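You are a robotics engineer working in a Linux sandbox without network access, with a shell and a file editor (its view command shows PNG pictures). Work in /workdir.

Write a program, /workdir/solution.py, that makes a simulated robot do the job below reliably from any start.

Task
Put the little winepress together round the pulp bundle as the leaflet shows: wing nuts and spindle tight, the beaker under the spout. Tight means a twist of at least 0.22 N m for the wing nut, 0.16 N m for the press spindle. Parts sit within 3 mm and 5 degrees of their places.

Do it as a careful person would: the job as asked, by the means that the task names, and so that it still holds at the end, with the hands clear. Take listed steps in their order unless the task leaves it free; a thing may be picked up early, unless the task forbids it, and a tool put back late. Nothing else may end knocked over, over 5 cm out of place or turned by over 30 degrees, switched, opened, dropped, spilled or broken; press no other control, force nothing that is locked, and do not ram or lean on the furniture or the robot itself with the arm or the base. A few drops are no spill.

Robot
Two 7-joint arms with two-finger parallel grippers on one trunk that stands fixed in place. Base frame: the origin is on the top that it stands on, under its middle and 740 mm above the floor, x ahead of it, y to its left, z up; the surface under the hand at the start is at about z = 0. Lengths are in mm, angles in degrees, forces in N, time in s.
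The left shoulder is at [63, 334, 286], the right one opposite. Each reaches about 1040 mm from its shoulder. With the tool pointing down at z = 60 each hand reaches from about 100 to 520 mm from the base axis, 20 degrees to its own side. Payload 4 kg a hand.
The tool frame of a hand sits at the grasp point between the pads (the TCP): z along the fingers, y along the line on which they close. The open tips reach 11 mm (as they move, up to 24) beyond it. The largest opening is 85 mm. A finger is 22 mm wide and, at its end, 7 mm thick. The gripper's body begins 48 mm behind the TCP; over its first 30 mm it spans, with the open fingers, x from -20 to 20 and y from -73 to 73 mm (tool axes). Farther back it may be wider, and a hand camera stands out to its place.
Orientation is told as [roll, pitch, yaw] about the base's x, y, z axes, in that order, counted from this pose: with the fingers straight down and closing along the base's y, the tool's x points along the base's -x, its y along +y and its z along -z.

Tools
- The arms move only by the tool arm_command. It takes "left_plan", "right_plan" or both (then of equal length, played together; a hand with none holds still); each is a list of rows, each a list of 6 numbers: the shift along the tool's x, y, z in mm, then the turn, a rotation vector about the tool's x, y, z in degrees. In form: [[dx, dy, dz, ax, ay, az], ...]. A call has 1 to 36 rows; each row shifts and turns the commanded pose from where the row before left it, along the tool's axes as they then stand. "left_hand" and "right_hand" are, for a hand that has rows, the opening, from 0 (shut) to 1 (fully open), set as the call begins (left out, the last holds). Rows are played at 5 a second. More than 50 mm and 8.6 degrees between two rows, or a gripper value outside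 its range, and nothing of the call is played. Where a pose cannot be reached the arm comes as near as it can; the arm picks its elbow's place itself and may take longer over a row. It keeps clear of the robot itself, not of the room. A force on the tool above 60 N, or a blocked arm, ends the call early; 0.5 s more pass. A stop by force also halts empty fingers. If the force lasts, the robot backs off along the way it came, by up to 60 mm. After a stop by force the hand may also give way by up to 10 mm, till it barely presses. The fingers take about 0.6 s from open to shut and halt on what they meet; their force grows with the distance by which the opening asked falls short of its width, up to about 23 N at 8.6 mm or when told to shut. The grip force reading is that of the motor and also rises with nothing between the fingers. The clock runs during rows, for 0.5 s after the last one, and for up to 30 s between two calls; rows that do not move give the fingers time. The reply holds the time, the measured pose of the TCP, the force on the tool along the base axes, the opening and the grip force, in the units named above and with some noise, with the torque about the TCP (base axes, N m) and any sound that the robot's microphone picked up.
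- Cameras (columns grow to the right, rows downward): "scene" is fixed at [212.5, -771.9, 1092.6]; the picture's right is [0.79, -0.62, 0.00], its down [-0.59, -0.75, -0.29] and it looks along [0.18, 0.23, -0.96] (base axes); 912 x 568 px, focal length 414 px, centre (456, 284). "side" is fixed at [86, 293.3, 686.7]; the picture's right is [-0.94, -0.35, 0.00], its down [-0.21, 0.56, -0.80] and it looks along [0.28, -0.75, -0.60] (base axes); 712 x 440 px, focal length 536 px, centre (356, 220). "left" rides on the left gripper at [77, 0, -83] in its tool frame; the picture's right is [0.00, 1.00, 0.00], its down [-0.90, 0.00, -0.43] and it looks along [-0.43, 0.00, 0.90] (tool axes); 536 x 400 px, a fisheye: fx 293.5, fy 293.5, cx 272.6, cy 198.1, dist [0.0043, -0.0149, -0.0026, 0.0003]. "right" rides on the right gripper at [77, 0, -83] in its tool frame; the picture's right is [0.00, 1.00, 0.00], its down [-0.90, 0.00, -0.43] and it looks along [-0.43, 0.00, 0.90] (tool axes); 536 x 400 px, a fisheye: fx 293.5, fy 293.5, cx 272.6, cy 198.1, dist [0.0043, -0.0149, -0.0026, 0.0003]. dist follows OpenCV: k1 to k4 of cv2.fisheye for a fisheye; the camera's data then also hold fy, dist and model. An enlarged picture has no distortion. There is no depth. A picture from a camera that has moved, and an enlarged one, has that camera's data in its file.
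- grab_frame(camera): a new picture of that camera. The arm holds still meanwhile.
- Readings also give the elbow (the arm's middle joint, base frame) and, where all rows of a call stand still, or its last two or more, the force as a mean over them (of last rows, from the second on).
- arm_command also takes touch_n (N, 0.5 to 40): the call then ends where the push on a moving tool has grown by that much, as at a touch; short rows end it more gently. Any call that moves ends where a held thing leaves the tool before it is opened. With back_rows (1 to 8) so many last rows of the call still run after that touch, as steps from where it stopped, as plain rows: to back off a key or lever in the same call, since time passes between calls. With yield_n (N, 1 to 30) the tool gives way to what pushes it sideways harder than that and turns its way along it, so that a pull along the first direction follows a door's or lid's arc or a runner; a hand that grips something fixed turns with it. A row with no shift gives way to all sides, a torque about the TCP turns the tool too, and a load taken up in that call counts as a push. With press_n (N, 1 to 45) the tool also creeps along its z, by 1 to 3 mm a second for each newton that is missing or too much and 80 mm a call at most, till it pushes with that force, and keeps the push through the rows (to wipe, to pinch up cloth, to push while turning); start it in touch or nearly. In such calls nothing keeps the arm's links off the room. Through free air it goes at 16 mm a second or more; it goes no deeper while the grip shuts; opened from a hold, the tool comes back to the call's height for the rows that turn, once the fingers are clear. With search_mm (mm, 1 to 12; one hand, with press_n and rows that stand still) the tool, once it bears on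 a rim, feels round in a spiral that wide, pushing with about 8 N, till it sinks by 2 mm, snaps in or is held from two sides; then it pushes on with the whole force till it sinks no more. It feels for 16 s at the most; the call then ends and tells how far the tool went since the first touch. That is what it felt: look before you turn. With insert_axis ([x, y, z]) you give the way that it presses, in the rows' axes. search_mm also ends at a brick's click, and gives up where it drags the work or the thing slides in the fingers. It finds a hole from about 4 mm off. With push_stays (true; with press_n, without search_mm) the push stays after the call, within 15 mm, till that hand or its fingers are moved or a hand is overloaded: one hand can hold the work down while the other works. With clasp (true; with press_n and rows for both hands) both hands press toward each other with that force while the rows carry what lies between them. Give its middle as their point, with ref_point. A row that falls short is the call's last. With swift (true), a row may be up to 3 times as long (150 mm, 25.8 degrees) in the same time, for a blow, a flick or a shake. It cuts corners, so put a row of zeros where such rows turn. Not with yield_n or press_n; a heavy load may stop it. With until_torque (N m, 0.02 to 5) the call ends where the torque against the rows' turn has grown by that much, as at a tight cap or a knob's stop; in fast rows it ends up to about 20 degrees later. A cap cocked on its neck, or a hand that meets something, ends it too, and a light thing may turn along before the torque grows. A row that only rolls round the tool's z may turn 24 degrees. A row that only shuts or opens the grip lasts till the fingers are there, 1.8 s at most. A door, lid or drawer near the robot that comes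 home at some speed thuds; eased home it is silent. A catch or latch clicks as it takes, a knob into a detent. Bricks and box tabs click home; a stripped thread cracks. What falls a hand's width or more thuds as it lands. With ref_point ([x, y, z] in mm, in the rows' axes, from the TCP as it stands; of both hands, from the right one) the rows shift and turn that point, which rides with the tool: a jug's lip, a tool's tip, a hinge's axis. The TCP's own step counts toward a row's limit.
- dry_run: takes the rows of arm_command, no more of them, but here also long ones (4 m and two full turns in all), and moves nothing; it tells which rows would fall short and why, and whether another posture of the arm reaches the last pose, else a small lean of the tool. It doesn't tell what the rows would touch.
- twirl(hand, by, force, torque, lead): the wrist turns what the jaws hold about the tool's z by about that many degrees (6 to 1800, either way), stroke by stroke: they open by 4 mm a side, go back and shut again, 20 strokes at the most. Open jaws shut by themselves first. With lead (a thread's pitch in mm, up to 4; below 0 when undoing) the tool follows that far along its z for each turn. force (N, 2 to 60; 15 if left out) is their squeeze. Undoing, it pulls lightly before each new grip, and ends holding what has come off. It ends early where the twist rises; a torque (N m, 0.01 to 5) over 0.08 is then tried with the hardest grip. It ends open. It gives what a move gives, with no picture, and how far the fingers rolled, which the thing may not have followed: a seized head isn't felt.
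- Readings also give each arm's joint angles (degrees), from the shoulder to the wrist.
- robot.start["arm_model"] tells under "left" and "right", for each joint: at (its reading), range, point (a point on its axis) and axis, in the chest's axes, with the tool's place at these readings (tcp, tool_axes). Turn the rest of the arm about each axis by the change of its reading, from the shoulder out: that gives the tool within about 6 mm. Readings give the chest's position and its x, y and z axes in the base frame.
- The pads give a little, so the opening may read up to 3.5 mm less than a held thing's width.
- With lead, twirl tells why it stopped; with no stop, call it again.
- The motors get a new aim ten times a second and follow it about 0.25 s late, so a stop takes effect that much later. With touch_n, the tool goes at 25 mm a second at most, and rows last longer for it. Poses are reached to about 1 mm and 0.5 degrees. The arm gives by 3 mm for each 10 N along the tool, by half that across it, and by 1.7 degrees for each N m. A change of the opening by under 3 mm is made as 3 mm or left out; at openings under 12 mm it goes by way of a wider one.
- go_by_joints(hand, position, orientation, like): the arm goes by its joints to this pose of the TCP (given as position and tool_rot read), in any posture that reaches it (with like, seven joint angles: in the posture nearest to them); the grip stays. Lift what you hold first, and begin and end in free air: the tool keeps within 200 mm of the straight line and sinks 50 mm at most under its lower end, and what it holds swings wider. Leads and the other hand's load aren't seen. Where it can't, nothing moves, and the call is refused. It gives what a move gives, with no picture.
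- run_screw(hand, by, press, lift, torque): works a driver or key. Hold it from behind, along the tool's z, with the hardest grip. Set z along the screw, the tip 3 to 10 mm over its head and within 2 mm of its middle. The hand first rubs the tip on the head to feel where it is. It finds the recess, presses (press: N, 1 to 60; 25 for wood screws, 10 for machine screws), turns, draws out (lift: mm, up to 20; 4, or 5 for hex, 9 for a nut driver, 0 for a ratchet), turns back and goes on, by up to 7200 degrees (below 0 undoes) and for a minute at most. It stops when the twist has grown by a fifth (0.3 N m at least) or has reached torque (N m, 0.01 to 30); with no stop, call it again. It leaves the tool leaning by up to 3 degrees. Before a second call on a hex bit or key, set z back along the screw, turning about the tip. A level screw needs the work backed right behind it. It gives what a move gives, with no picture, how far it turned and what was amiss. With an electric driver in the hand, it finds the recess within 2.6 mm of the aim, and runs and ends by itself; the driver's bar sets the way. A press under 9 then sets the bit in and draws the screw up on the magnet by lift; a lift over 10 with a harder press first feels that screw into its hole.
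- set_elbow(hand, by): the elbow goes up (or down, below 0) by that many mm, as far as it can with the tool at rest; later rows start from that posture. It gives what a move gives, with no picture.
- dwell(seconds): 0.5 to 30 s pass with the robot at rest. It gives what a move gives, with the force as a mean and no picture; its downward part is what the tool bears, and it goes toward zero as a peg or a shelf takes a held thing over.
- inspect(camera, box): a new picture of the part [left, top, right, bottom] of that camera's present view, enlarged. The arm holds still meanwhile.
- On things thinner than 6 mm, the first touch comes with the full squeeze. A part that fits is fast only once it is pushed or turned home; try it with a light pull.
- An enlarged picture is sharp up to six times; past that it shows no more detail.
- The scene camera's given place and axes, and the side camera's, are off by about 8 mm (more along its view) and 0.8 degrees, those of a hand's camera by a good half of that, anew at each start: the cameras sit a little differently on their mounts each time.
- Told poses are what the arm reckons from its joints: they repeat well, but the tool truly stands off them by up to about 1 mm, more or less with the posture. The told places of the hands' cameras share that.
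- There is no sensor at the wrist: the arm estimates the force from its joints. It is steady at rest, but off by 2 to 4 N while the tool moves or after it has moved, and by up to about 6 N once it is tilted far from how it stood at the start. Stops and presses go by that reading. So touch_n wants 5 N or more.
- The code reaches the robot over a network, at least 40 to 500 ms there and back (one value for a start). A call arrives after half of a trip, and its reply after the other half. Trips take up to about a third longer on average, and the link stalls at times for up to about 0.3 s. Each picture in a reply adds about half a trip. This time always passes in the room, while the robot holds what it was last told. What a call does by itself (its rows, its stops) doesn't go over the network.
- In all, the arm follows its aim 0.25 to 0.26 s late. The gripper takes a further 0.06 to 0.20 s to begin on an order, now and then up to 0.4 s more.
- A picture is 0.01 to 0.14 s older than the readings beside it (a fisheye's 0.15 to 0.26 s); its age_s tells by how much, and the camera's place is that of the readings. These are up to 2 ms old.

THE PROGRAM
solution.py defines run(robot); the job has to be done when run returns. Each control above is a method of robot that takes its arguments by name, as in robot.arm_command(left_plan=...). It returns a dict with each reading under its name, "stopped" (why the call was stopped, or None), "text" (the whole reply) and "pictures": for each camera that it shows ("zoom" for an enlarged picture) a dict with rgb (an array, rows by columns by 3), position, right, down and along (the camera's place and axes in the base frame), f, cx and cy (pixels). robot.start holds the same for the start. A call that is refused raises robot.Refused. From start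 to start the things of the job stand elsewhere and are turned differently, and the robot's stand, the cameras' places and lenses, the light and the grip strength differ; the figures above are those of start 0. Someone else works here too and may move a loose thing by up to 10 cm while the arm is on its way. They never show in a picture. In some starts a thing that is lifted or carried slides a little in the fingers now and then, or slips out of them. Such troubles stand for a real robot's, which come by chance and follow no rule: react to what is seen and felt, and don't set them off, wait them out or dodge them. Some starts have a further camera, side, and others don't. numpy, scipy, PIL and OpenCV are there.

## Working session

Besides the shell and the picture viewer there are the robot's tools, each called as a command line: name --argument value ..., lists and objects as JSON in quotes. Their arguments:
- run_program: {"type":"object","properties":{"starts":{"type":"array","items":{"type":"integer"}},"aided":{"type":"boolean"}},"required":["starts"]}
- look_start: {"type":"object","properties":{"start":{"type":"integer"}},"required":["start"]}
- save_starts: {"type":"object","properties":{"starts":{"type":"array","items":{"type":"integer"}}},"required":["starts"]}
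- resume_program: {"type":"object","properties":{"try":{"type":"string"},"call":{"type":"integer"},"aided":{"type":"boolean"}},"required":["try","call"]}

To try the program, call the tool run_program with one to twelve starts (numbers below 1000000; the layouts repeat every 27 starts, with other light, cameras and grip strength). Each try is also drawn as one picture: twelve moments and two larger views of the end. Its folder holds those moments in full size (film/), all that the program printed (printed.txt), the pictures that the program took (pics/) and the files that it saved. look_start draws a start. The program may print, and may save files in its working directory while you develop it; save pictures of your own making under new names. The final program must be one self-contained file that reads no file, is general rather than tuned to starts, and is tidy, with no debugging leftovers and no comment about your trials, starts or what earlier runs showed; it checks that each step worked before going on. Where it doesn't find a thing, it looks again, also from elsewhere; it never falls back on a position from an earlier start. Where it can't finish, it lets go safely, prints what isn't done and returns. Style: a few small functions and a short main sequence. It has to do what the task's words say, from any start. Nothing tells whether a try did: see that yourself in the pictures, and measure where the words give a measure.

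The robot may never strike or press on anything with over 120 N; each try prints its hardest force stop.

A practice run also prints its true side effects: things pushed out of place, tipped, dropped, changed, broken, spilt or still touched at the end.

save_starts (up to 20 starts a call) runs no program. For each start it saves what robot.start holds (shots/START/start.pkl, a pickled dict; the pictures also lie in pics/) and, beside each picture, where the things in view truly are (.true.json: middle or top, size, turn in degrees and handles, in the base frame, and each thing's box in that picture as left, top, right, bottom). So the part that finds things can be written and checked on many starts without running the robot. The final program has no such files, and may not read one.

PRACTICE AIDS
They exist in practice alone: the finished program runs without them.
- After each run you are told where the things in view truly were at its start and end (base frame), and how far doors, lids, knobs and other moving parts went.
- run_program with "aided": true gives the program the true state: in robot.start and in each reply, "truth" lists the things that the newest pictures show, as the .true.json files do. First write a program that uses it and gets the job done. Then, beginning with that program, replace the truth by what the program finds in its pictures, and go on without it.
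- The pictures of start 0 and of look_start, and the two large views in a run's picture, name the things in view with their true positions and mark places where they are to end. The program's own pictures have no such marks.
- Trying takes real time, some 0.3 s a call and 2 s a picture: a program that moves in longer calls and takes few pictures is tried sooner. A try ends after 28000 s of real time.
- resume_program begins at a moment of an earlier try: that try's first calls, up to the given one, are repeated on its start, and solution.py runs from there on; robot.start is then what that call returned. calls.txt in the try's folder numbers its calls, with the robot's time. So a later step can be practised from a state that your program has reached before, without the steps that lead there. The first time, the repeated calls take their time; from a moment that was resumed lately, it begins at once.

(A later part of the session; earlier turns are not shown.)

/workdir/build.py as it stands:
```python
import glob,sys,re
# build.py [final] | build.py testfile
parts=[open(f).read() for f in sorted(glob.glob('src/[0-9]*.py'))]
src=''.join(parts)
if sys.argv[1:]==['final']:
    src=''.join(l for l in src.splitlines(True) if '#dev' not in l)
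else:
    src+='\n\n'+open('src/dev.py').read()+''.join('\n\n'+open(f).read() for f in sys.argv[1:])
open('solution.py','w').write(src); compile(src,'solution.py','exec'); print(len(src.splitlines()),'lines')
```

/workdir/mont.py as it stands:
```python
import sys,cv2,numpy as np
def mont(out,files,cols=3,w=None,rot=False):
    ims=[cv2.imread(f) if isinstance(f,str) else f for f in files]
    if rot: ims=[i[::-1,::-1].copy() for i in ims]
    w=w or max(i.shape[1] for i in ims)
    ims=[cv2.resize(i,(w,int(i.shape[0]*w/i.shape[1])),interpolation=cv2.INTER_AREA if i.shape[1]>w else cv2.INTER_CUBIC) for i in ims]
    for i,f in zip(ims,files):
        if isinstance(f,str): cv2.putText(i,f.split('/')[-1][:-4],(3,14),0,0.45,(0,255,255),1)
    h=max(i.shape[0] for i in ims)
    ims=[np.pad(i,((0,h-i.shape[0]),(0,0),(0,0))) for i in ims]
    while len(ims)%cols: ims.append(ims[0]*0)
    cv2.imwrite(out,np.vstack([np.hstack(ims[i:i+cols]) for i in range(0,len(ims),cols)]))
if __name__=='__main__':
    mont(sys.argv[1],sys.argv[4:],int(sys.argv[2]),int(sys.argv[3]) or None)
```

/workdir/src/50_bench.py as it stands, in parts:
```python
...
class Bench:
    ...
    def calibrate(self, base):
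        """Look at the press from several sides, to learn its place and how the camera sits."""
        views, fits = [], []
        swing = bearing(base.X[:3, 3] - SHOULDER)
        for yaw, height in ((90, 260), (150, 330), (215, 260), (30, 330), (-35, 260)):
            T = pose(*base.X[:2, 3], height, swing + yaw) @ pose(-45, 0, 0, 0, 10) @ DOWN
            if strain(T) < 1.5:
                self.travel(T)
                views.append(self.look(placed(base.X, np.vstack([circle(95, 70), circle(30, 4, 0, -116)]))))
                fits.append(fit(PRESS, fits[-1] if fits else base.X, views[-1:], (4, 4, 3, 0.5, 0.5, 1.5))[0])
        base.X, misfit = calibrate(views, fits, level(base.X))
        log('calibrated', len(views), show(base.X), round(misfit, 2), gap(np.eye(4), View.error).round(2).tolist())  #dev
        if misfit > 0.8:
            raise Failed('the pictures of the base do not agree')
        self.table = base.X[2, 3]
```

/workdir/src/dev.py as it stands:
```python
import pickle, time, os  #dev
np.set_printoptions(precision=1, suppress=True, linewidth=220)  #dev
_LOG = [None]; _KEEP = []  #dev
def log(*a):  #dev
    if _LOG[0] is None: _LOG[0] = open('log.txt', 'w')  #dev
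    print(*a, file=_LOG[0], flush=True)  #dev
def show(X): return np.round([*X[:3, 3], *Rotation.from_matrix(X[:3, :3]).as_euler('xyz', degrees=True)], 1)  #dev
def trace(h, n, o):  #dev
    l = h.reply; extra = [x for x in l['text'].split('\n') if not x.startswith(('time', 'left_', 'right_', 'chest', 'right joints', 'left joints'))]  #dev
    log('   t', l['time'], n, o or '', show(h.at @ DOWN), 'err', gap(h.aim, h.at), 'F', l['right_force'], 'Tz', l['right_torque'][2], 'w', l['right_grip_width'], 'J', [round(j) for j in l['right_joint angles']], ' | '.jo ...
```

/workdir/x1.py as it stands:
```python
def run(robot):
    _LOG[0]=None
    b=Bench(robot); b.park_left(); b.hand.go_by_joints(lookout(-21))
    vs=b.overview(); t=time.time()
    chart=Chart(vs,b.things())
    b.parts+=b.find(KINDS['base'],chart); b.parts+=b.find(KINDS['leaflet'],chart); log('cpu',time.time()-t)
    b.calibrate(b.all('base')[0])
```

run_program --starts '[12]'

```text
start 12: the program ran to its end; ended at 73 s after 36 calls; force stops 0; side effects: none; picture: runs/014_start12/film.png
truly, at the start (base frame, mm): winepress base middle [333.0, -469.0, 101.0], turned -88.0 degrees; oak stave middle [186.0, -156.0, 52.0], turned -91.0 degrees; oak stave middle [185.0, -208.0, 52.0], turned -91.0 degrees; oak stave middle [184.0, -260.0, 52.0], turned -91.0 degrees; oak stave middle [234.0, -157.0, 52.0], turned -91.0 degrees; oak stave middle [233.0, -209.0, 52.0], turned -91.0 degrees; oak stave middle [232.0, -261.0, 52.0], turned -91.0 degrees; oak stave middle [282.0, -157.0, 52.0], turned -91.0 degrees; oak stave middle [281.0, -209.0, 52.0], turned -91.0 degrees; oak stave middle [280.0, -261.0, 52.0], turned -91.0 degrees; tied pulp bundle middle [115.0, -568.0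, 28.0], turned -178.0 degrees; steel hoop middle [411.0, -192.0, 10.0], turned -111.0 degrees; wooden follower middle [198.0, -890.0, 22.0], turned 139.0 degrees; crossbeam middle [501.0, -791.0, 9.0], turned -115.0 degrees; juice beaker middle [382.0, -736.0, 19.0], turned 77.0 degrees; wing nut middle [579.0, -447.0, 10.0], turned -136.0 degrees
truly, at the end (base frame, mm): winepress base middle [333.0, -469.0, 101.0], turned -88.0 degrees; oak stave middle [186.0, -156.0, 52.0], turned -91.0 degrees; oak stave middle [185.0, -208.0, 52.0], turned -91.0 degrees; oak stave middle [184.0, -260.0, 52.0], turned -91.0 degrees; oak stave middle [234.0, -157.0, 52.0], turned -91.0 degrees; oak stave middle [233.0, -209.0, 52.0], turned -91.0 degrees; oak stave middle [232.0, -261.0, 52.0], turned -91.0 degrees; oak stave middle [282.0, -157.0, 52.0], turned -91.0 degrees; oak stave middle [281.0, -209.0, 52.0], turned -91.0 degrees; oak stave middle [280.0, -261.0, 52.0], turned -91.0 degrees; tied pulp bundle middle [115.0, -568.0, 28.0], turned -178.0 degrees; steel hoop middle [411.0, -192.0, 10.0], turned -111.0 degrees; wooden follower middle [198.0, -890.0, 22.0], turned 139.0 degrees; crossbeam middle [501.0, -791.0, 9.0], turned -115.0 degrees; juice beaker middle [382.0, -736.0, 19.0], turned 77.0 degrees; wing nut middle [579.0, -447.0, 10.0], turned -136.0 degrees
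```

```bash
cd /workdir; cut -c1-230 runs/014_start12/log.txt; python3 mont.py my/m1.png 4 400 runs/014_start12/pics/0[0-9][1-9]*.png runs/014_start12/pics/0[1-9]0*.png
```

```text
   t 18.3 0 joints [ 414.9 -466.   399.9   -0.1   14.9   69.2] err [-0.2 -0.1  0.   0.2 -0.1 -0.2] F [1.0, -1.2, 0.7] Tz -0.08 w 85.1 J [-6, 10, 4, 80, 14, 92, -100] 
  travel [ 158.4 -697.1  400.    -0.    15.    15. ] cost 10 10 top 400.0
   t 21.5 10 {'right_hand': 1.0} [ 158.  -696.8  400.     0.2   14.9   15.2] err [ 0.3  0.3  0.1 -0.1 -0.1 -0.2] F [0.4, -0.1, 0.0] Tz -0.1 w 85.1 J [-42, 10, 27, 81, 10, 92, -96] 
  travel [ 314.3 -612.4  400.     0.    15.    42. ] cost 6 6 top 400.0
   t 24.2 6 {'right_hand': 1.0} [ 314.7 -612.6  400.5   -0.    15.    41.9] err [-0.  -0.4 -0.5 -0.   0.   0.1] F [1.8, -0.1, 1.4] Tz -0.11 w 85.1 J [-24, 10, 15, 80, 12, 92, -99] 
  travel [ 414.8 -466.2  400.     0.    15.    69. ] cost 6 6 top 400.0
   t 27.0 6 {'right_hand': 1.0} [ 414.8 -466.1  399.4   -0.    15.2   68.8] err [-0.2 -0.   0.6 -0.1  0.2  0.2] F [0.6, 0.1, -0.7] Tz -0.04 w 85.1 J [-7, 10, 3, 80, 14, 93, -101] 
  travel [ 437.9 -290.3  400.     0.    15.    96. ] cost 6 6 top 400.0
   t 29.7 6 {'right_hand': 1.0} [ 438.2 -290.5  399.7    0.1   14.9   96. ] err [ 0.2 -0.3  0.4 -0.1 -0.1 -0. ] F [1.3, -0.1, 0.8] Tz -0.03 w 85.1 J [11, 11, -9, 80, 16, 93, -103] 
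  travel [ 378.7 -123.   400.     0.    15.   123. ] cost 6 6 top 400.0
   t 32.2 6 {'right_hand': 1.0} [ 378.3 -123.7  399.5    0.    15.   123.1] err [ 0.2  0.7  0.6  0.   0.  -0.1] F [0.5, 0.6, 0.4] Tz 0.08 w 85.1 J [26, 11, -23, 80, 19, 94, -106] 
  travel [250.   -0.9 400.    0.   15.  150. ] cost 6 6 top 400.0
   t 34.8 6 {'right_hand': 1.0} [249.5  -1.  399.5   0.1  15.1 150.2] err [-0.5  0.3  0.4 -0.   0.1 -0.2] F [1.1, -0.5, -0.5] Tz 0.08 w 85.1 J [45, 13, -34, 79, 22, 95, -108] 
  candidate base [ 365.5 -476.    -1.2    0.7   -0.   -88.5] 0.45 0.29
  candidate base [ 365.  -475.5   -1.4   -0.    -0.2  153.4] 0.31 0.21
  candidate base [ 364.4 -476.2   -1.3   -0.8    0.6  -13.4] 0.28 0.19
  candidate base [ 364.3 -475.6   -1.5   -0.6   -0.4 -127.6] 0.31 0.2
  candidate leaflet [ 555.9 -145.7   -0.1   -0.2    0.    -3.2] 0.45 0.32
  candidate leaflet [ 556.3 -134.7    0.2   -0.1    0.1   -3.1] 0.48 0.32
  candidate leaflet [ 557.8 -107.     0.1    0.3    0.    -3. ] 0.26 0.17
  candidate leaflet [ 554.5 -166.2    0.4    0.2    0.2   -3. ] 0.28 0.17
cpu 8.882615566253662
  travel [ 346.1 -516.6  260.     0.    10.    64.5] cost 16 16 top 400.0
   t 48.4 16  [ 346.1 -517.3  259.7    0.1   10.    64.5] err [ 0.6 -0.3  0.4 -0.1  0.  -0. ] F [0.6, 1.4, 0.5] Tz -0.04 w 85.1 J [-14, 8, 12, 109, 9, 64, -94] 
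  travel [ 390.9 -513.1  330.     0.    10.   124.5] cost 10 10 top 330.0
   t 51.9 10  [ 390.8 -513.5  330.4    0.1   10.1  124.4] err [ 0.3  0.3 -0.3 -0.1  0.1  0.1] F [1.5, 1.2, 0.0] Tz -0.04 w 85.1 J [-18, 3, 8, 100, 5, 68, -32] 
  travel [ 409.9 -468.6  260.     0.    10.  -170.5] cost 10 10 top 330.0
   t 55.4 10  [ 410.2 -469.2  259.7    0.1   10.1 -170.4] err [ 0.2  0.6  0.3 -0.1  0.1 -0.1] F [0.9, 1.6, 1.0] Tz -0.06 w 85.1 J [-24, 7, 4, 110, -8, 56, 40] 
  travel [ 320.6 -479.5  330.     0.    10.     4.5] cost 25 25 top 330.0
   t 62.1 25  [ 321.  -479.5  329.5    0.     9.8    4.5] err [-0.5 -0.   0.4  0.  -0.2 -0. ] F [1.6, -0.1, -0.1] Tz -0.13 w 85.1 J [-9, 5, 18, 98, 4, 86, -149] 
  travel [ 343.3 -436.8  260.     0.    10.   -60.5] cost 39 39 top 330.0
   t 71.1 36  [ 342.8 -439.8  263.    -3.1    9.1  -76.6] err [-0.8  0.4  0.6 -0.  -0.1 -0.1] F [1.2, 0.2, 0.8] Tz -0.07 w 85.1 J [-34, 9, -8, 106, -4, 73, 131] 
   t 72.4 3  [ 343.6 -437.   259.6   -0.1   10.1  -60.6] err [-0.4  0.1  0.3  0.1  0.1  0.1] F [1.8, -0.2, -0.2] Tz -0.02 w 85.1 J [-35, 9, -10, 107, -4, 72, 146] 
calibrated 5 [ 360.8 -468.7   -1.2   -0.    -0.   -88.4] 0.31 [0.6, 3.54, 4.72, -0.09, 0.7, 0.17]
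```

View /workdir/my/m1.png

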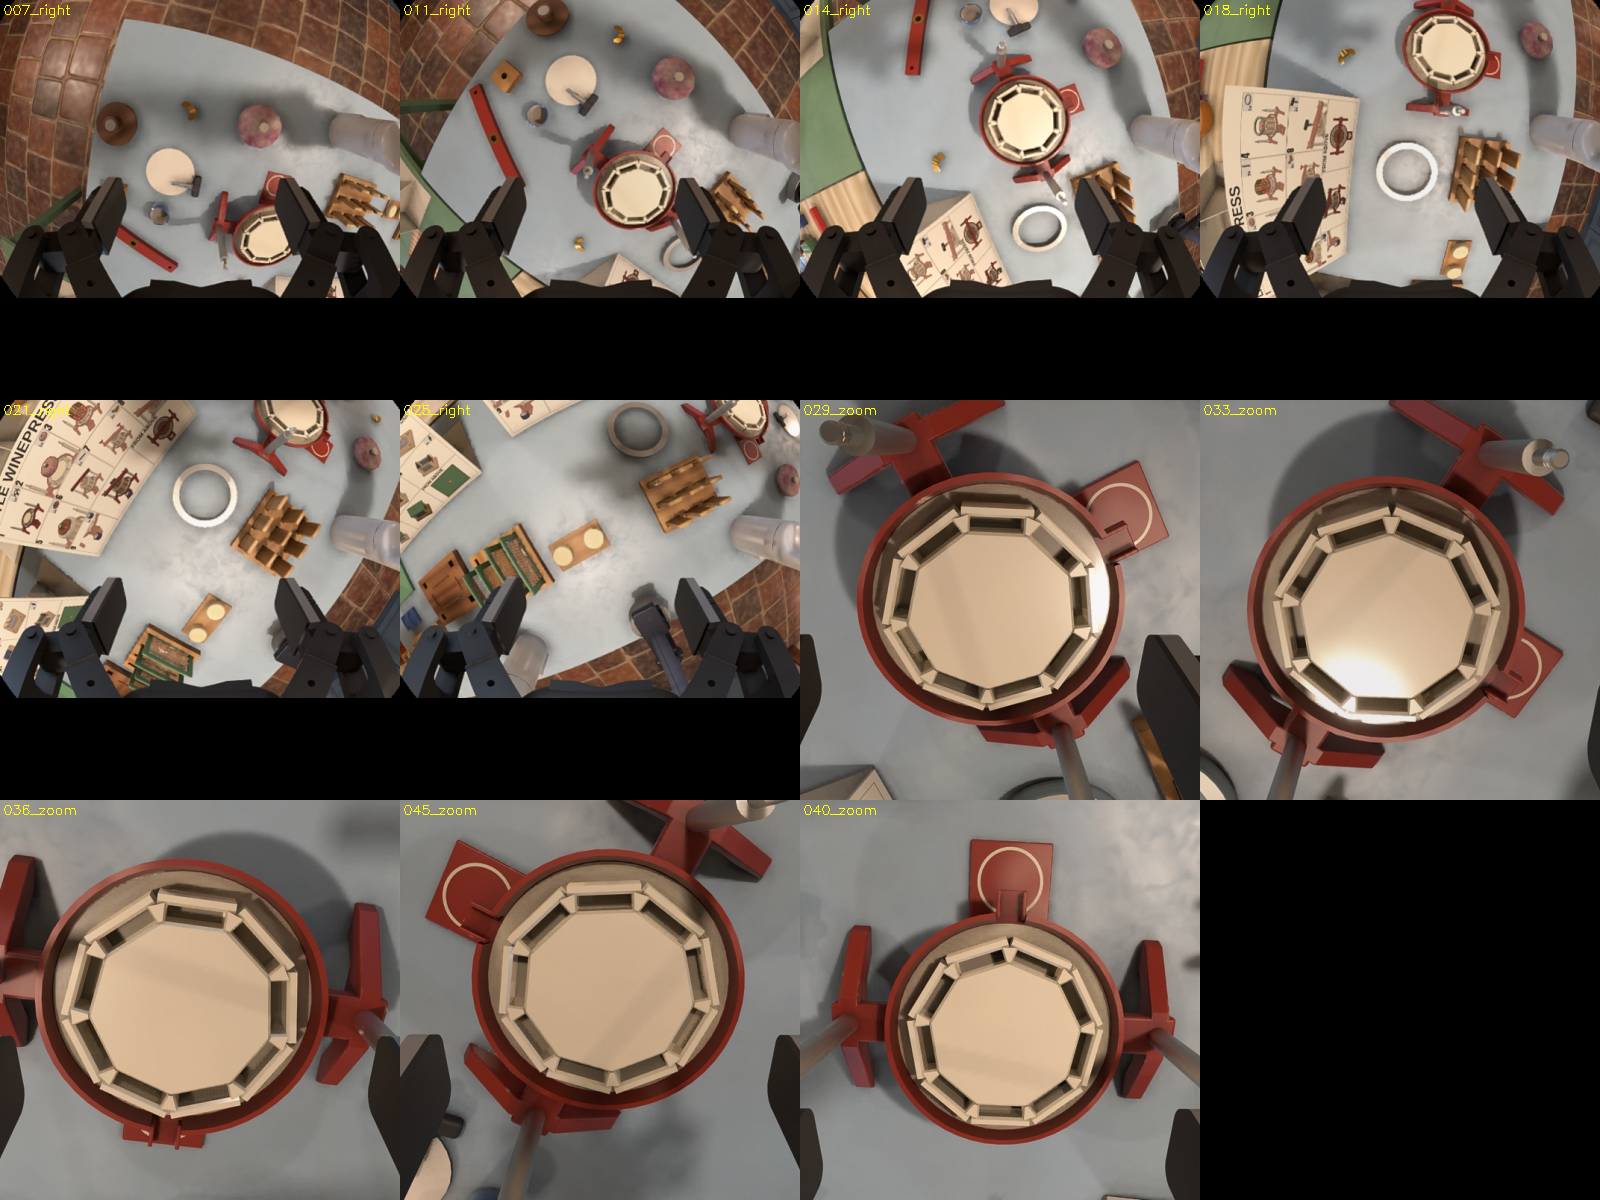

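```bash
cd /workdir; sed -i 's/for yaw, height in ((90, 260), (150, 330), (215, 260), (30, 330), (-35, 260)):/for yaw, height in ((35, 330), (95, 260), (155, 330), (215, 260), (275, 330)):/' src/50_bench.py; python3 build.py x1.py
```

```text
821 lines
```

run_program --starts '[27,28,29,30,31,32,33,34,35,36,37,38]'

```text
start 27: the program ran to its end; ended at 51 s after 35 calls; force stops 0; side effects: none; picture: runs/015_start27/film.png
truly, at the start (base frame, mm): winepress base middle [409.0, -510.0, 101.0], turned -87.0 degrees; oak stave middle [201.0, -160.0, 52.0], turned -98.0 degrees; oak stave middle [194.0, -212.0, 52.0], turned -98.0 degrees; oak stave middle [187.0, -264.0, 52.0], turned -98.0 degrees; oak stave middle [249.0, -167.0, 52.0], turned -98.0 degrees; oak stave middle [242.0, -218.0, 52.0], turned -98.0 degrees; oak stave middle [235.0, -270.0, 52.0], turned -98.0 degrees; oak stave middle [296.0, -173.0, 52.0], turned -98.0 degrees; oak stave middle [290.0, -225.0, 52.0], turned -98.0 degrees; oak stave middle [283.0, -276.0, 52.0], turned -98.0 degrees; tied pulp bundle middle [164.0, -692.0, 33.0], turned 40.0 degrees; steel hoop middle [440.0, -135.0, 10.0], turned -72.0 degrees; wooden follower middle [246.0, -850.0, 22.0], turned -82.0 degrees; crossbeam middle [555.0, -824.0, 9.0], turned -169.0 degrees; juice beaker middle [159.0, -390.0, 19.0], turned -33.0 degrees; wing nut middle [245.0, -508.0, 10.0], turned -59.0 degrees
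truly, at the end (base frame, mm): winepress base middle [409.0, -510.0, 101.0], turned -87.0 degrees; oak stave middle [201.0, -160.0, 52.0], turned -98.0 degrees; oak stave middle [194.0, -212.0, 52.0], turned -98.0 degrees; oak stave middle [187.0, -264.0, 52.0], turned -98.0 degrees; oak stave middle [249.0, -167.0, 52.0], turned -98.0 degrees; oak stave middle [242.0, -218.0, 52.0], turned -98.0 degrees; oak stave middle [235.0, -270.0, 52.0], turned -98.0 degrees; oak stave middle [296.0, -173.0, 52.0], turned -98.0 degrees; oak stave middle [290.0, -225.0, 52.0], turned -98.0 degrees; oak stave middle [283.0, -276.0, 52.0], turned -98.0 degrees; tied pulp bundle middle [164.0, -692.0, 33.0], turned 40.0 degrees; steel hoop middle [440.0, -135.0, 10.0], turned -72.0 degrees; wooden follower middle [246.0, -850.0, 22.0], turned -82.0 degrees; crossbeam middle [555.0, -824.0, 9.0], turned -169.0 degrees; juice beaker middle [159.0, -390.0, 19.0], turned -33.0 degrees; wing nut middle [245.0, -508.0, 10.0], turned -59.0 degrees

start 28: the program ran to its end; ended at 69 s after 35 calls; force stops 0; side effects: none; picture: runs/015_start28/film.png
truly, at the start (base frame, mm): winepress base middle [377.0, -517.0, 101.0], turned -89.0 degrees; oak stave middle [228.0, -166.0, 52.0], turned -107.0 degrees; oak stave middle [213.0, -216.0, 52.0], turned -107.0 degrees; oak stave middle [198.0, -265.0, 52.0], turned -107.0 degrees; oak stave middle [274.0, -179.0, 52.0], turned -107.0 degrees; oak stave middle [259.0, -229.0, 52.0], turned -107.0 degrees; oak stave middle [244.0, -279.0, 52.0], turned -107.0 degrees; oak stave middle [320.0, -193.0, 52.0], turned -107.0 degrees; oak stave middle [305.0, -243.0, 52.0], turned -107.0 degrees; oak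 stave middle [290.0, -293.0, 52.0], turned -107.0 degrees; tied pulp bundle middle [345.0, -763.0, 34.0], turned -99.0 degrees; steel hoop middle [435.0, -245.0, 10.0], turned -90.0 degrees; wooden follower middle [80.0, -817.0, 22.0], turned -103.0 degrees; crossbeam middle [652.0, -713.0, 9.0], turned 141.0 degrees; juice beaker middle [133.0, -447.0, 19.0], turned -38.0 degrees; wing nut middle [192.0, -591.0, 10.0], turned -36.0 degrees
truly, at the end (base frame, mm): winepress base middle [377.0, -517.0, 101.0], turned -89.0 degrees; oak stave middle [228.0, -166.0, 52.0], turned -107.0 degrees; oak stave middle [213.0, -216.0, 52.0], turned -107.0 degrees; oak stave middle [198.0, -265.0, 52.0], turned -107.0 degrees; oak stave middle [274.0, -179.0, 52.0], turned -107.0 degrees; oak stave middle [259.0, -229.0, 52.0], turned -107.0 degrees; oak stave middle [244.0, -279.0, 52.0], turned -107.0 degrees; oak stave middle [320.0, -193.0, 52.0], turned -107.0 degrees; oak stave middle [305.0, -243.0, 52.0], turned -107.0 degrees; oak stave middle [290.0, -293.0, 52.0], turned -107.0 degrees; tied pulp bundle middle [345.0, -763.0, 34.0], turned -99.0 degrees; steel hoop middle [435.0, -245.0, 10.0], turned -90.0 degrees; wooden follower middle [80.0, -817.0, 22.0], turned -103.0 degrees; crossbeam middle [652.0, -713.0, 9.0], turned 141.0 degrees; juice beaker middle [133.0, -447.0, 19.0], turned -38.0 degrees; wing nut middle [192.0, -591.0, 10.0], turned -36.0 degrees

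start 29: the program ran to its end; ended at 52 s after 35 calls; force stops 0; side effects: none; picture: runs/015_start29/film.png
truly, at the start (base frame, mm): winepress base middle [365.0, -503.0, 101.0], turned -95.0 degrees; oak stave middle [205.0, -161.0, 52.0], turned -123.0 degrees; oak stave middle [177.0, -205.0, 52.0], turned -123.0 degrees; oak stave middle [148.0, -249.0, 52.0], turned -123.0 degrees; oak stave middle [245.0, -187.0, 52.0], turned -123.0 degrees; oak stave middle [217.0, -231.0, 52.0], turned -123.0 degrees; oak stave middle [189.0, -275.0, 52.0], turned -123.0 degrees; oak stave middle [285.0, -214.0, 52.0], turned -123.0 degrees; oak stave middle [257.0, -257.0, 52.0], turned -123.0 degrees; oak stave middle [229.0, -301.0, 52.0], turned -123.0 degrees; tied pulp bundle middle [324.0, -755.0, 34.0], turned -85.0 degrees; steel hoop middle [452.0, -207.0, 10.0], turned -82.0 degrees; wooden follower middle [155.0, -909.0, 22.0], turned -158.0 degrees; crossbeam middle [445.0, -825.0, 9.0], turned -90.0 degrees; juice beaker middle [177.0, -491.0, 19.0], turned -62.0 degrees; wing nut middle [205.0, -711.0, 10.0], turned 136.0 degrees
truly, at the end (base frame, mm): winepress base middle [365.0, -503.0, 101.0], turned -95.0 degrees; oak stave middle [205.0, -161.0, 52.0], turned -123.0 degrees; oak stave middle [177.0, -205.0, 52.0], turned -123.0 degrees; oak stave middle [148.0, -249.0, 52.0], turned -123.0 degrees; oak stave middle [245.0, -187.0, 52.0], turned -123.0 degrees; oak stave middle [217.0, -231.0, 52.0], turned -123.0 degrees; oak stave middle [189.0, -275.0, 52.0], turned -123.0 degrees; oak stave middle [285.0, -214.0, 52.0], turned -123.0 degrees; oak stave middle [257.0, -257.0, 52.0], turned -123.0 degrees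; oak stave middle [229.0, -301.0, 52.0], turned -123.0 degrees; tied pulp bundle middle [324.0, -755.0, 34.0], turned -85.0 degrees; steel hoop middle [452.0, -207.0, 10.0], turned -82.0 degrees; wooden follower middle [155.0, -909.0, 22.0], turned -158.0 degrees; crossbeam middle [445.0, -825.0, 9.0], turned -90.0 degrees; juice beaker middle [177.0, -491.0, 19.0], turned -62.0 degrees; wing nut middle [205.0, -711.0, 10.0], turned 136.0 degrees

start 30: the program ran to its end; ended at 52 s after 35 calls; force stops 0; side effects: none; picture: runs/015_start30/film.png
truly, at the start (base frame, mm): winepress base middle [347.0, -323.0, 101.0], turned 1.0 degrees; oak stave middle [125.0, -4.0, 52.0], turned -73.0 degrees; oak stave middle [140.0, -54.0, 52.0], turned -73.0 degrees; oak stave middle [156.0, -103.0, 52.0], turned -73.0 degrees; oak stave middle [170.0, 10.0, 52.0], turned -73.0 degrees; oak stave middle [186.0, -39.0, 52.0], turned -73.0 degrees; oak stave middle [202.0, -89.0, 52.0], turned -73.0 degrees; oak stave middle [216.0, 25.0, 52.0], turned -73.0 degrees; oak stave middle [232.0, -25.0, 52.0], turned -73.0 degrees; oak stave middle [247.0, -75.0, 52.0], turned -73.0 degrees; tied pulp bundle middle [267.0, -543.0, 34.0], turned -103.0 degrees; steel hoop middle [409.0, -12.0, 10.0], turned -112.0 degrees; wooden follower middle [82.0, -671.0, 22.0], turned 145.0 degrees; crossbeam middle [572.0, -519.0, 9.0], turned 174.0 degrees; juice beaker middle [245.0, -740.0, 19.0], turned 44.0 degrees; wing nut middle [380.0, -533.0, 10.0], turned -46.0 degrees
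truly, at the end (base frame, mm): winepress base middle [347.0, -323.0, 101.0], turned 1.0 degrees; oak stave middle [125.0, -4.0, 52.0], turned -73.0 degrees; oak stave middle [140.0, -54.0, 52.0], turned -73.0 degrees; oak stave middle [156.0, -103.0, 52.0], turned -73.0 degrees; oak stave middle [170.0, 10.0, 52.0], turned -73.0 degrees; oak stave middle [186.0, -39.0, 52.0], turned -73.0 degrees; oak stave middle [202.0, -89.0, 52.0], turned -73.0 degrees; oak stave middle [216.0, 25.0, 52.0], turned -73.0 degrees; oak stave middle [232.0, -25.0, 52.0], turned -73.0 degrees; oak stave middle [247.0, -75.0, 52.0], turned -73.0 degrees; tied pulp bundle middle [267.0, -543.0, 34.0], turned -103.0 degrees; steel hoop middle [409.0, -12.0, 10.0], turned -112.0 degrees; wooden follower middle [82.0, -671.0, 22.0], turned 145.0 degrees; crossbeam middle [572.0, -519.0, 9.0], turned 174.0 degrees; juice beaker middle [245.0, -740.0, 19.0], turned 44.0 degrees; wing nut middle [380.0, -533.0, 10.0], turned -46.0 degrees

start 31: the program ran to its end; ended at 64 s after 35 calls; force stops 0; side effects: none; picture: runs/015_start31/film.png
truly, at the start (base frame, mm): winepress base middle [354.0, -451.0, 101.0], turned -89.0 degrees; oak stave middle [156.0, -135.0, 52.0], turned -94.0 degrees; oak stave middle [152.0, -187.0, 52.0], turned -94.0 degrees; oak stave middle [148.0, -239.0, 52.0], turned -94.0 degrees; oak stave middle [204.0, -139.0, 52.0], turned -94.0 degrees; oak stave middle [200.0, -191.0, 52.0], turned -94.0 degrees; oak stave middle [196.0, -243.0, 52.0], turned -94.0 degrees; oak stave middle [252.0, -143.0, 52.0], turned -94.0 degrees; oak stave middle [248.0, -195.0, 52.0], turned -94.0 degrees; oak stave middle [244.0, -246.0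, 52.0], turned -94.0 degrees; tied pulp bundle middle [87.0, -629.0, 28.0], turned 20.0 degrees; steel hoop middle [425.0, -165.0, 10.0], turned 28.0 degrees; wooden follower middle [242.0, -896.0, 22.0], turned 22.0 degrees; crossbeam middle [445.0, -775.0, 9.0], turned -90.0 degrees; juice beaker middle [174.0, -401.0, 19.0], turned 111.0 degrees; wing nut middle [352.0, -666.0, 10.0], turned -49.0 degrees
truly, at the end (base frame, mm): winepress base middle [354.0, -451.0, 101.0], turned -89.0 degrees; oak stave middle [156.0, -135.0, 52.0], turned -94.0 degrees; oak stave middle [152.0, -187.0, 52.0], turned -94.0 degrees; oak stave middle [148.0, -239.0, 52.0], turned -94.0 degrees; oak stave middle [204.0, -139.0, 52.0], turned -94.0 degrees; oak stave middle [200.0, -191.0, 52.0], turned -94.0 degrees; oak stave middle [196.0, -243.0, 52.0], turned -94.0 degrees; oak stave middle [252.0, -143.0, 52.0], turned -94.0 degrees; oak stave middle [248.0, -195.0, 52.0], turned -94.0 degrees; oak stave middle [244.0, -246.0, 52.0], turned -94.0 degrees; tied pulp bundle middle [87.0, -629.0, 28.0], turned 20.0 degrees; steel hoop middle [425.0, -165.0, 10.0], turned 28.0 degrees; wooden follower middle [242.0, -896.0, 22.0], turned 22.0 degrees; crossbeam middle [445.0, -775.0, 9.0], turned -90.0 degrees; juice beaker middle [174.0, -401.0, 19.0], turned 111.0 degrees; wing nut middle [352.0, -666.0, 10.0], turned -49.0 degrees

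start 32: the program ran to its end; ended at 62 s after 35 calls; force stops 0; side effects: none; picture: runs/015_start32/film.png
truly, at the start (base frame, mm): winepress base middle [365.0, -497.0, 101.0], turned -92.0 degrees; oak stave middle [224.0, -158.0, 52.0], turned -96.0 degrees; oak stave middle [219.0, -210.0, 52.0], turned -96.0 degrees; oak stave middle [214.0, -262.0, 52.0], turned -96.0 degrees; oak stave middle [272.0, -163.0, 52.0], turned -96.0 degrees; oak stave middle [267.0, -214.0, 52.0], turned -96.0 degrees; oak stave middle [262.0, -266.0, 52.0], turned -96.0 degrees; oak stave middle [320.0, -167.0, 52.0], turned -96.0 degrees; oak stave middle [315.0, -219.0, 52.0], turned -96.0 degrees; oak stave middle [310.0, -271.0, 52.0], turned -96.0 degrees; tied pulp bundle middle [105.0, -679.0, 28.0], turned 152.0 degrees; steel hoop middle [451.0, -198.0, 10.0], turned -168.0 degrees; wooden follower middle [165.0, -929.0, 22.0], turned 180.0 degrees; crossbeam middle [573.0, -727.0, 9.0], turned -12.0 degrees; juice beaker middle [142.0, -460.0, 19.0], turned 123.0 degrees; wing nut middle [571.0, -619.0, 10.0], turned -138.0 degrees
truly, at the end (base frame, mm): winepress base middle [365.0, -497.0, 101.0], turned -92.0 degrees; oak stave middle [224.0, -158.0, 52.0], turned -96.0 degrees; oak stave middle [219.0, -210.0, 52.0], turned -96.0 degrees; oak stave middle [214.0, -262.0, 52.0], turned -96.0 degrees; oak stave middle [272.0, -163.0, 52.0], turned -96.0 degrees; oak stave middle [267.0, -214.0, 52.0], turned -96.0 degrees; oak stave middle [262.0, -266.0, 52.0], turned -96.0 degrees; oak stave middle [320.0, -167.0, 52.0], turned -96.0 degrees; oak stave middle [315.0, -219.0, 52.0], turned -96.0 degrees; oak stave middle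 [310.0, -271.0, 52.0], turned -96.0 degrees; tied pulp bundle middle [105.0, -679.0, 28.0], turned 152.0 degrees; steel hoop middle [451.0, -198.0, 10.0], turned -168.0 degrees; wooden follower middle [165.0, -929.0, 22.0], turned 180.0 degrees; crossbeam middle [573.0, -727.0, 9.0], turned -12.0 degrees; juice beaker middle [142.0, -460.0, 19.0], turned 123.0 degrees; wing nut middle [571.0, -619.0, 10.0], turned -138.0 degrees

start 33: the program ran to its end; ended at 49 s after 35 calls; force stops 0; side effects: none; picture: runs/015_start33/film.png
truly, at the start (base frame, mm): winepress base middle [343.0, -451.0, 101.0], turned -86.0 degrees; oak stave middle [171.0, -143.0, 52.0], turned -91.0 degrees; oak stave middle [170.0, -195.0, 52.0], turned -91.0 degrees; oak stave middle [169.0, -247.0, 52.0], turned -91.0 degrees; oak stave middle [219.0, -144.0, 52.0], turned -91.0 degrees; oak stave middle [218.0, -196.0, 52.0], turned -91.0 degrees; oak stave middle [217.0, -248.0, 52.0], turned -91.0 degrees; oak stave middle [267.0, -145.0, 52.0], turned -91.0 degrees; oak stave middle [266.0, -197.0, 52.0], turned -91.0 degrees; oak stave middle [265.0, -249.0, 52.0], turned -91.0 degrees; tied pulp bundle middle [24.0, -693.0, 28.0], turned -123.0 degrees; steel hoop middle [396.0, -171.0, 10.0], turned 78.0 degrees; wooden follower middle [196.0, -852.0, 22.0], turned 177.0 degrees; crossbeam middle [533.0, -661.0, 9.0], turned -92.0 degrees; juice beaker middle [68.0, -541.0, 19.0], turned 5.0 degrees; wing nut middle [400.0, -752.0, 10.0], turned 168.0 degrees
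truly, at the end (base frame, mm): winepress base middle [343.0, -451.0, 101.0], turned -86.0 degrees; oak stave middle [171.0, -143.0, 52.0], turned -91.0 degrees; oak stave middle [170.0, -195.0, 52.0], turned -91.0 degrees; oak stave middle [169.0, -247.0, 52.0], turned -91.0 degrees; oak stave middle [219.0, -144.0, 52.0], turned -91.0 degrees; oak stave middle [218.0, -196.0, 52.0], turned -91.0 degrees; oak stave middle [217.0, -248.0, 52.0], turned -91.0 degrees; oak stave middle [267.0, -145.0, 52.0], turned -91.0 degrees; oak stave middle [266.0, -197.0, 52.0], turned -91.0 degrees; oak stave middle [265.0, -249.0, 52.0], turned -91.0 degrees; tied pulp bundle middle [24.0, -693.0, 28.0], turned -123.0 degrees; steel hoop middle [396.0, -171.0, 10.0], turned 78.0 degrees; wooden follower middle [196.0, -852.0, 22.0], turned 177.0 degrees; crossbeam middle [533.0, -661.0, 9.0], turned -92.0 degrees; juice beaker middle [68.0, -541.0, 19.0], turned 5.0 degrees; wing nut middle [400.0, -752.0, 10.0], turned 168.0 degrees

start 34: the program crashed; ended at 51 s after 35 calls; force stops 0; side effects: none; picture: runs/015_start34/film.png
truly, at the start (base frame, mm): winepress base middle [349.0, -486.0, 101.0], turned -87.0 degrees; oak stave middle [192.0, -154.0, 52.0], turned -100.0 degrees; oak stave middle [183.0, -206.0, 52.0], turned -100.0 degrees; oak stave middle [174.0, -257.0, 52.0], turned -100.0 degrees; oak stave middle [239.0, -163.0, 52.0], turned -100.0 degrees; oak stave middle [230.0, -214.0, 52.0], turned -100.0 degrees; oak stave middle [221.0, -265.0, 52.0], turned -100.0 degrees; oak stave middle [287.0, -171.0, 52.0], turned -100.0 degrees; oak stave middle [277.0, -222.0, 52.0], turned -100.0 degrees; oak stave middle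 [268.0, -273.0, 52.0], turned -100.0 degrees; tied pulp bundle middle [98.0, -772.0, 28.0], turned 72.0 degrees; steel hoop middle [457.0, -152.0, 10.0], turned 0.0 degrees; wooden follower middle [151.0, -921.0, 22.0], turned 24.0 degrees; crossbeam middle [507.0, -821.0, 9.0], turned -92.0 degrees; juice beaker middle [145.0, -632.0, 19.0], turned 35.0 degrees; wing nut middle [355.0, -692.0, 10.0], turned 30.0 degrees
truly, at the end (base frame, mm): winepress base middle [349.0, -486.0, 101.0], turned -87.0 degrees; oak stave middle [192.0, -154.0, 52.0], turned -100.0 degrees; oak stave middle [183.0, -206.0, 52.0], turned -100.0 degrees; oak stave middle [174.0, -257.0, 52.0], turned -100.0 degrees; oak stave middle [239.0, -163.0, 52.0], turned -100.0 degrees; oak stave middle [230.0, -214.0, 52.0], turned -100.0 degrees; oak stave middle [221.0, -265.0, 52.0], turned -100.0 degrees; oak stave middle [287.0, -171.0, 52.0], turned -100.0 degrees; oak stave middle [277.0, -222.0, 52.0], turned -100.0 degrees; oak stave middle [268.0, -273.0, 52.0], turned -100.0 degrees; tied pulp bundle middle [98.0, -772.0, 28.0], turned 72.0 degrees; steel hoop middle [457.0, -152.0, 10.0], turned 0.0 degrees; wooden follower middle [151.0, -921.0, 22.0], turned 24.0 degrees; crossbeam middle [507.0, -821.0, 9.0], turned -92.0 degrees; juice beaker middle [145.0, -632.0, 19.0], turned 35.0 degrees; wing nut middle [355.0, -692.0, 10.0], turned 30.0 degrees
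Traceback (most recent call last):
  File "solution.py", line 821, in run
    b.calibrate(b.all('base')[0])
    ~~~~~~~~~~~^^^^^^^^^^^^^^^^^^
  File "solution.py", line 799, in calibrate
    raise Failed('the pictures of the base do not agree')
<run_path>.Failed: the pictures of the base do not agree

start 35: the program ran to its end; ended at 52 s after 35 calls; force stops 0; side effects: none; picture: runs/015_start35/film.png
truly, at the start (base frame, mm): winepress base middle [317.0, -362.0, 101.0], turned 101.0 degrees; oak stave middle [159.0, -42.0, 52.0], turned -95.0 degrees; oak stave middle [155.0, -94.0, 52.0], turned -95.0 degrees; oak stave middle [150.0, -146.0, 52.0], turned -95.0 degrees; oak stave middle [207.0, -46.0, 52.0], turned -95.0 degrees; oak stave middle [203.0, -98.0, 52.0], turned -95.0 degrees; oak stave middle [198.0, -150.0, 52.0], turned -95.0 degrees; oak stave middle [255.0, -51.0, 52.0], turned -95.0 degrees; oak stave middle [250.0, -102.0, 52.0], turned -95.0 degrees; oak stave middle [246.0, -154.0, 52.0], turned -95.0 degrees; tied pulp bundle middle [77.0, -455.0, 28.0], turned 86.0 degrees; steel hoop middle [370.0, -85.0, 10.0], turned -89.0 degrees; wooden follower middle [155.0, -775.0, 22.0], turned -86.0 degrees; crossbeam middle [399.0, -686.0, 9.0], turned -89.0 degrees; juice beaker middle [92.0, -234.0, 19.0], turned 29.0 degrees; wing nut middle [573.0, -556.0, 10.0], turned 119.0 degrees
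truly, at the end (base frame, mm): winepress base middle [317.0, -362.0, 101.0], turned 101.0 degrees; oak stave middle [159.0, -42.0, 52.0], turned -95.0 degrees; oak stave middle [155.0, -94.0, 52.0], turned -95.0 degrees; oak stave middle [150.0, -146.0, 52.0], turned -95.0 degrees; oak stave middle [207.0, -46.0, 52.0], turned -95.0 degrees; oak stave middle [203.0, -98.0, 52.0], turned -95.0 degrees; oak stave middle [198.0, -150.0, 52.0], turned -95.0 degrees; oak stave middle [255.0, -51.0, 52.0], turned -95.0 degrees; oak stave middle [250.0, -102.0, 52.0], turned -95.0 degrees; oak stave middle [246.0, -154.0, 52.0], turned -95.0 degrees; tied pulp bundle middle [77.0, -455.0, 28.0], turned 86.0 degrees; steel hoop middle [370.0, -85.0, 10.0], turned -89.0 degrees; wooden follower middle [155.0, -775.0, 22.0], turned -86.0 degrees; crossbeam middle [399.0, -686.0, 9.0], turned -89.0 degrees; juice beaker middle [92.0, -234.0, 19.0], turned 29.0 degrees; wing nut middle [573.0, -556.0, 10.0], turned 119.0 degrees

start 36: the program ran to its end; ended at 53 s after 35 calls; force stops 0; side effects: none; picture: runs/015_start36/film.png
truly, at the start (base frame, mm): winepress base middle [344.0, -376.0, 101.0], turned -95.0 degrees; oak stave middle [171.0, 13.0, 52.0], turned -112.0 degrees; oak stave middle [152.0, -35.0, 52.0], turned -112.0 degrees; oak stave middle [132.0, -83.0, 52.0], turned -112.0 degrees; oak stave middle [216.0, -6.0, 52.0], turned -112.0 degrees; oak stave middle [196.0, -54.0, 52.0], turned -112.0 degrees; oak stave middle [176.0, -102.0, 52.0], turned -112.0 degrees; oak stave middle [260.0, -24.0, 52.0], turned -112.0 degrees; oak stave middle [240.0, -72.0, 52.0], turned -112.0 degrees; oak stave middle [220.0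, -120.0, 52.0], turned -112.0 degrees; tied pulp bundle middle [65.0, -572.0, 28.0], turned 159.0 degrees; steel hoop middle [390.0, -107.0, 10.0], turned -101.0 degrees; wooden follower middle [214.0, -762.0, 22.0], turned -82.0 degrees; crossbeam middle [515.0, -652.0, 9.0], turned -1.0 degrees; juice beaker middle [136.0, -441.0, 19.0], turned -42.0 degrees; wing nut middle [549.0, -533.0, 10.0], turned 151.0 degrees
truly, at the end (base frame, mm): winepress base middle [344.0, -376.0, 101.0], turned -95.0 degrees; oak stave middle [171.0, 13.0, 52.0], turned -112.0 degrees; oak stave middle [152.0, -35.0, 52.0], turned -112.0 degrees; oak stave middle [132.0, -83.0, 52.0], turned -112.0 degrees; oak stave middle [216.0, -6.0, 52.0], turned -112.0 degrees; oak stave middle [196.0, -54.0, 52.0], turned -112.0 degrees; oak stave middle [176.0, -102.0, 52.0], turned -112.0 degrees; oak stave middle [260.0, -24.0, 52.0], turned -112.0 degrees; oak stave middle [240.0, -72.0, 52.0], turned -112.0 degrees; oak stave middle [220.0, -120.0, 52.0], turned -112.0 degrees; tied pulp bundle middle [65.0, -572.0, 28.0], turned 159.0 degrees; steel hoop middle [390.0, -107.0, 10.0], turned -101.0 degrees; wooden follower middle [214.0, -762.0, 22.0], turned -82.0 degrees; crossbeam middle [515.0, -652.0, 9.0], turned -1.0 degrees; juice beaker middle [136.0, -441.0, 19.0], turned -42.0 degrees; wing nut middle [549.0, -533.0, 10.0], turned 151.0 degrees

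start 37: the program ran to its end; ended at 58 s after 35 calls; force stops 0; side effects: none; picture: runs/015_start37/film.png
truly, at the start (base frame, mm): winepress base middle [313.0, -460.0, 101.0], turned -90.0 degrees; oak stave middle [124.0, -129.0, 52.0], turned -90.0 degrees; oak stave middle [124.0, -181.0, 52.0], turned -90.0 degrees; oak stave middle [124.0, -233.0, 52.0], turned -90.0 degrees; oak stave middle [172.0, -129.0, 52.0], turned -90.0 degrees; oak stave middle [172.0, -181.0, 52.0], turned -90.0 degrees; oak stave middle [172.0, -233.0, 52.0], turned -90.0 degrees; oak stave middle [220.0, -129.0, 52.0], turned -90.0 degrees; oak stave middle [220.0, -181.0, 52.0], turned -90.0 degrees; oak stave middle [220.0, -233.0, 52.0], turned -90.0 degrees; tied pulp bundle middle [254.0, -736.0, 33.0], turned -86.0 degrees; steel hoop middle [372.0, -197.0, 10.0], turned -57.0 degrees; wooden follower middle [13.0, -789.0, 22.0], turned 8.0 degrees; crossbeam middle [523.0, -698.0, 9.0], turned -90.0 degrees; juice beaker middle [145.0, -432.0, 19.0], turned -75.0 degrees; wing nut middle [107.0, -568.0, 10.0], turned -45.0 degrees
truly, at the end (base frame, mm): winepress base middle [313.0, -460.0, 101.0], turned -90.0 degrees; oak stave middle [124.0, -129.0, 52.0], turned -90.0 degrees; oak stave middle [124.0, -181.0, 52.0], turned -90.0 degrees; oak stave middle [124.0, -233.0, 52.0], turned -90.0 degrees; oak stave middle [172.0, -129.0, 52.0], turned -90.0 degrees; oak stave middle [172.0, -181.0, 52.0], turned -90.0 degrees; oak stave middle [172.0, -233.0, 52.0], turned -90.0 degrees; oak stave middle [220.0, -129.0, 52.0], turned -90.0 degrees; oak stave middle [220.0, -181.0, 52.0], turned -90.0 degrees; oak stave middle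 [220.0, -233.0, 52.0], turned -90.0 degrees; tied pulp bundle middle [254.0, -736.0, 33.0], turned -86.0 degrees; steel hoop middle [372.0, -197.0, 10.0], turned -57.0 degrees; wooden follower middle [13.0, -789.0, 22.0], turned 8.0 degrees; crossbeam middle [523.0, -698.0, 9.0], turned -90.0 degrees; juice beaker middle [145.0, -432.0, 19.0], turned -75.0 degrees; wing nut middle [107.0, -568.0, 10.0], turned -45.0 degrees

start 38: the program ran to its end; ended at 54 s after 35 calls; force stops 0; side effects: none; picture: runs/015_start38/film.png
truly, at the start (base frame, mm): winepress base middle [296.0, -442.0, 101.0], turned -93.0 degrees; oak stave middle [169.0, -112.0, 52.0], turned -96.0 degrees; oak stave middle [164.0, -164.0, 52.0], turned -96.0 degrees; oak stave middle [159.0, -216.0, 52.0], turned -96.0 degrees; oak stave middle [217.0, -117.0, 52.0], turned -96.0 degrees; oak stave middle [212.0, -169.0, 52.0], turned -96.0 degrees; oak stave middle [207.0, -220.0, 52.0], turned -96.0 degrees; oak stave middle [265.0, -122.0, 52.0], turned -96.0 degrees; oak stave middle [259.0, -173.0, 52.0], turned -96.0 degrees; oak stave middle [254.0, -225.0, 52.0], turned -96.0 degrees; tied pulp bundle middle [271.0, -736.0, 34.0], turned -80.0 degrees; steel hoop middle [389.0, -197.0, 10.0], turned -94.0 degrees; wooden follower middle [586.0, -654.0, 22.0], turned 18.0 degrees; crossbeam middle [388.0, -769.0, 9.0], turned -88.0 degrees; juice beaker middle [135.0, -743.0, 19.0], turned -130.0 degrees; wing nut middle [236.0, -891.0, 10.0], turned -97.0 degrees
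truly, at the end (base frame, mm): winepress base middle [296.0, -442.0, 101.0], turned -93.0 degrees; oak stave middle [169.0, -112.0, 52.0], turned -96.0 degrees; oak stave middle [164.0, -164.0, 52.0], turned -96.0 degrees; oak stave middle [159.0, -216.0, 52.0], turned -96.0 degrees; oak stave middle [217.0, -117.0, 52.0], turned -96.0 degrees; oak stave middle [212.0, -169.0, 52.0], turned -96.0 degrees; oak stave middle [207.0, -220.0, 52.0], turned -96.0 degrees; oak stave middle [265.0, -122.0, 52.0], turned -96.0 degrees; oak stave middle [259.0, -173.0, 52.0], turned -96.0 degrees; oak stave middle [254.0, -225.0, 52.0], turned -96.0 degrees; tied pulp bundle middle [271.0, -736.0, 34.0], turned -80.0 degrees; steel hoop middle [389.0, -197.0, 10.0], turned -94.0 degrees; wooden follower middle [586.0, -654.0, 22.0], turned 18.0 degrees; crossbeam middle [388.0, -769.0, 9.0], turned -88.0 degrees; juice beaker middle [135.0, -743.0, 19.0], turned -130.0 degrees; wing nut middle [236.0, -891.0, 10.0], turned -97.0 degrees
```

```bash
cd /workdir; grep -h "calibrated" runs/015_start*/log.txt | cut -c1-150; grep -h "candidate" runs/015_start34/log.txt; python3 mont.py my/m1.png 4 400 runs/015_start34/pics/01[1-9]*.png runs/015_start34/pics/0[3-9]*zoom.png runs/015_start34/pics/02*zoom.png
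```

```text
calibrated 5 [ 437.4 -509.5    1.3    0.1   -0.   -87.6] 0.24 [0.59, -1.06, 1.15, 0.07, -0.17, -0.04]
calibrated 5 [ 403.8 -516.5    0.2    0.     0.   -89.4] 0.16 [-3.64, 2.69, -0.68, 0.25, 0.21, 0.17]
calibrated 5 [ 392.7 -507.3   -1.5   -0.    -0.2  -95.2] 0.65 [-0.21, 1.44, -1.21, 0.53, 0.24, 0.07]
calibrated 5 [ 346.2 -296.5    0.4   -0.1    0.     1.5] 0.36 [-2.68, 0.34, 6.22, -0.19, -0.09, 0.04]
calibrated 5 [ 379.8 -451.2   -3.2   -0.1   -0.   -88.7] 0.18 [-3.68, -6.01, -1.07, -0.65, 0.66, 0.25]
calibrated 5 [ 393.  -498.9   -2.9   -0.    -0.   -92.6] 0.29 [0.52, 2.29, -3.75, -0.34, 0.16, 0.08]
calibrated 5 [ 369.9 -448.2    2.    -0.     0.1  -86.1] 0.44 [-2.27, -3.68, 2.52, -0.1, 0.05, 0.06]
calibrated 5 [ 375.7 -484.8   -1.3   -0.1   -0.2  -86.3] 0.96 [-2.5, -0.08, -5.4, -0.2, 1.05, 0.08]
calibrated 5 [ 290.6 -366.8    0.3   -0.     0.   100.7] 0.31 [-3.88, -1.73, -3.83, -0.51, -0.17, 0.03]
calibrated 5 [ 370.8 -378.7    1.3    0.     0.   -94.8] 0.53 [3.04, -0.28, 6.15, -0.47, -0.4, -0.17]
calibrated 5 [ 340.  -460.1    1.4    0.    -0.   -89.8] 0.33 [-3.65, -2.72, -0.74, -0.5, -0.43, 0.02]
calibrated 5 [ 322.3 -443.8    0.3   -0.1   -0.1  -92.5] 0.27 [-0.57, -1.52, 3.58, -0.46, -0.67, -0.08]
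  candidate base [ 382.9 -486.2   -1.3   -0.    -0.1  -82.3] 0.27 0.15
  candidate base [ 382.6 -487.3   -1.6   -0.2   -0.3  -11.1] 0.23 0.13
  candidate base [ 382.4 -482.1   -2.2   -0.9   -0.1  157.6] 0.24 0.13
  candidate base [ 383.1 -488.3   -1.3   -0.4   -0.1   75.5] 0.23 0.11
  candidate leaflet [ 585.9 -280.    -0.1   -0.1    0.1   -0.1] 0.41 0.28
  candidate leaflet [ 585.9 -269.9   -0.3   -0.4   -0.1   -0.3] 0.33 0.23
  candidate leaflet [ 585.9 -292.9   -0.5   -0.1   -0.2   -0.1] 0.27 0.19
  candidate leaflet [ 586.  -232.7   -0.4    0.3   -0.1   -0. ] 0.26 0.16
```

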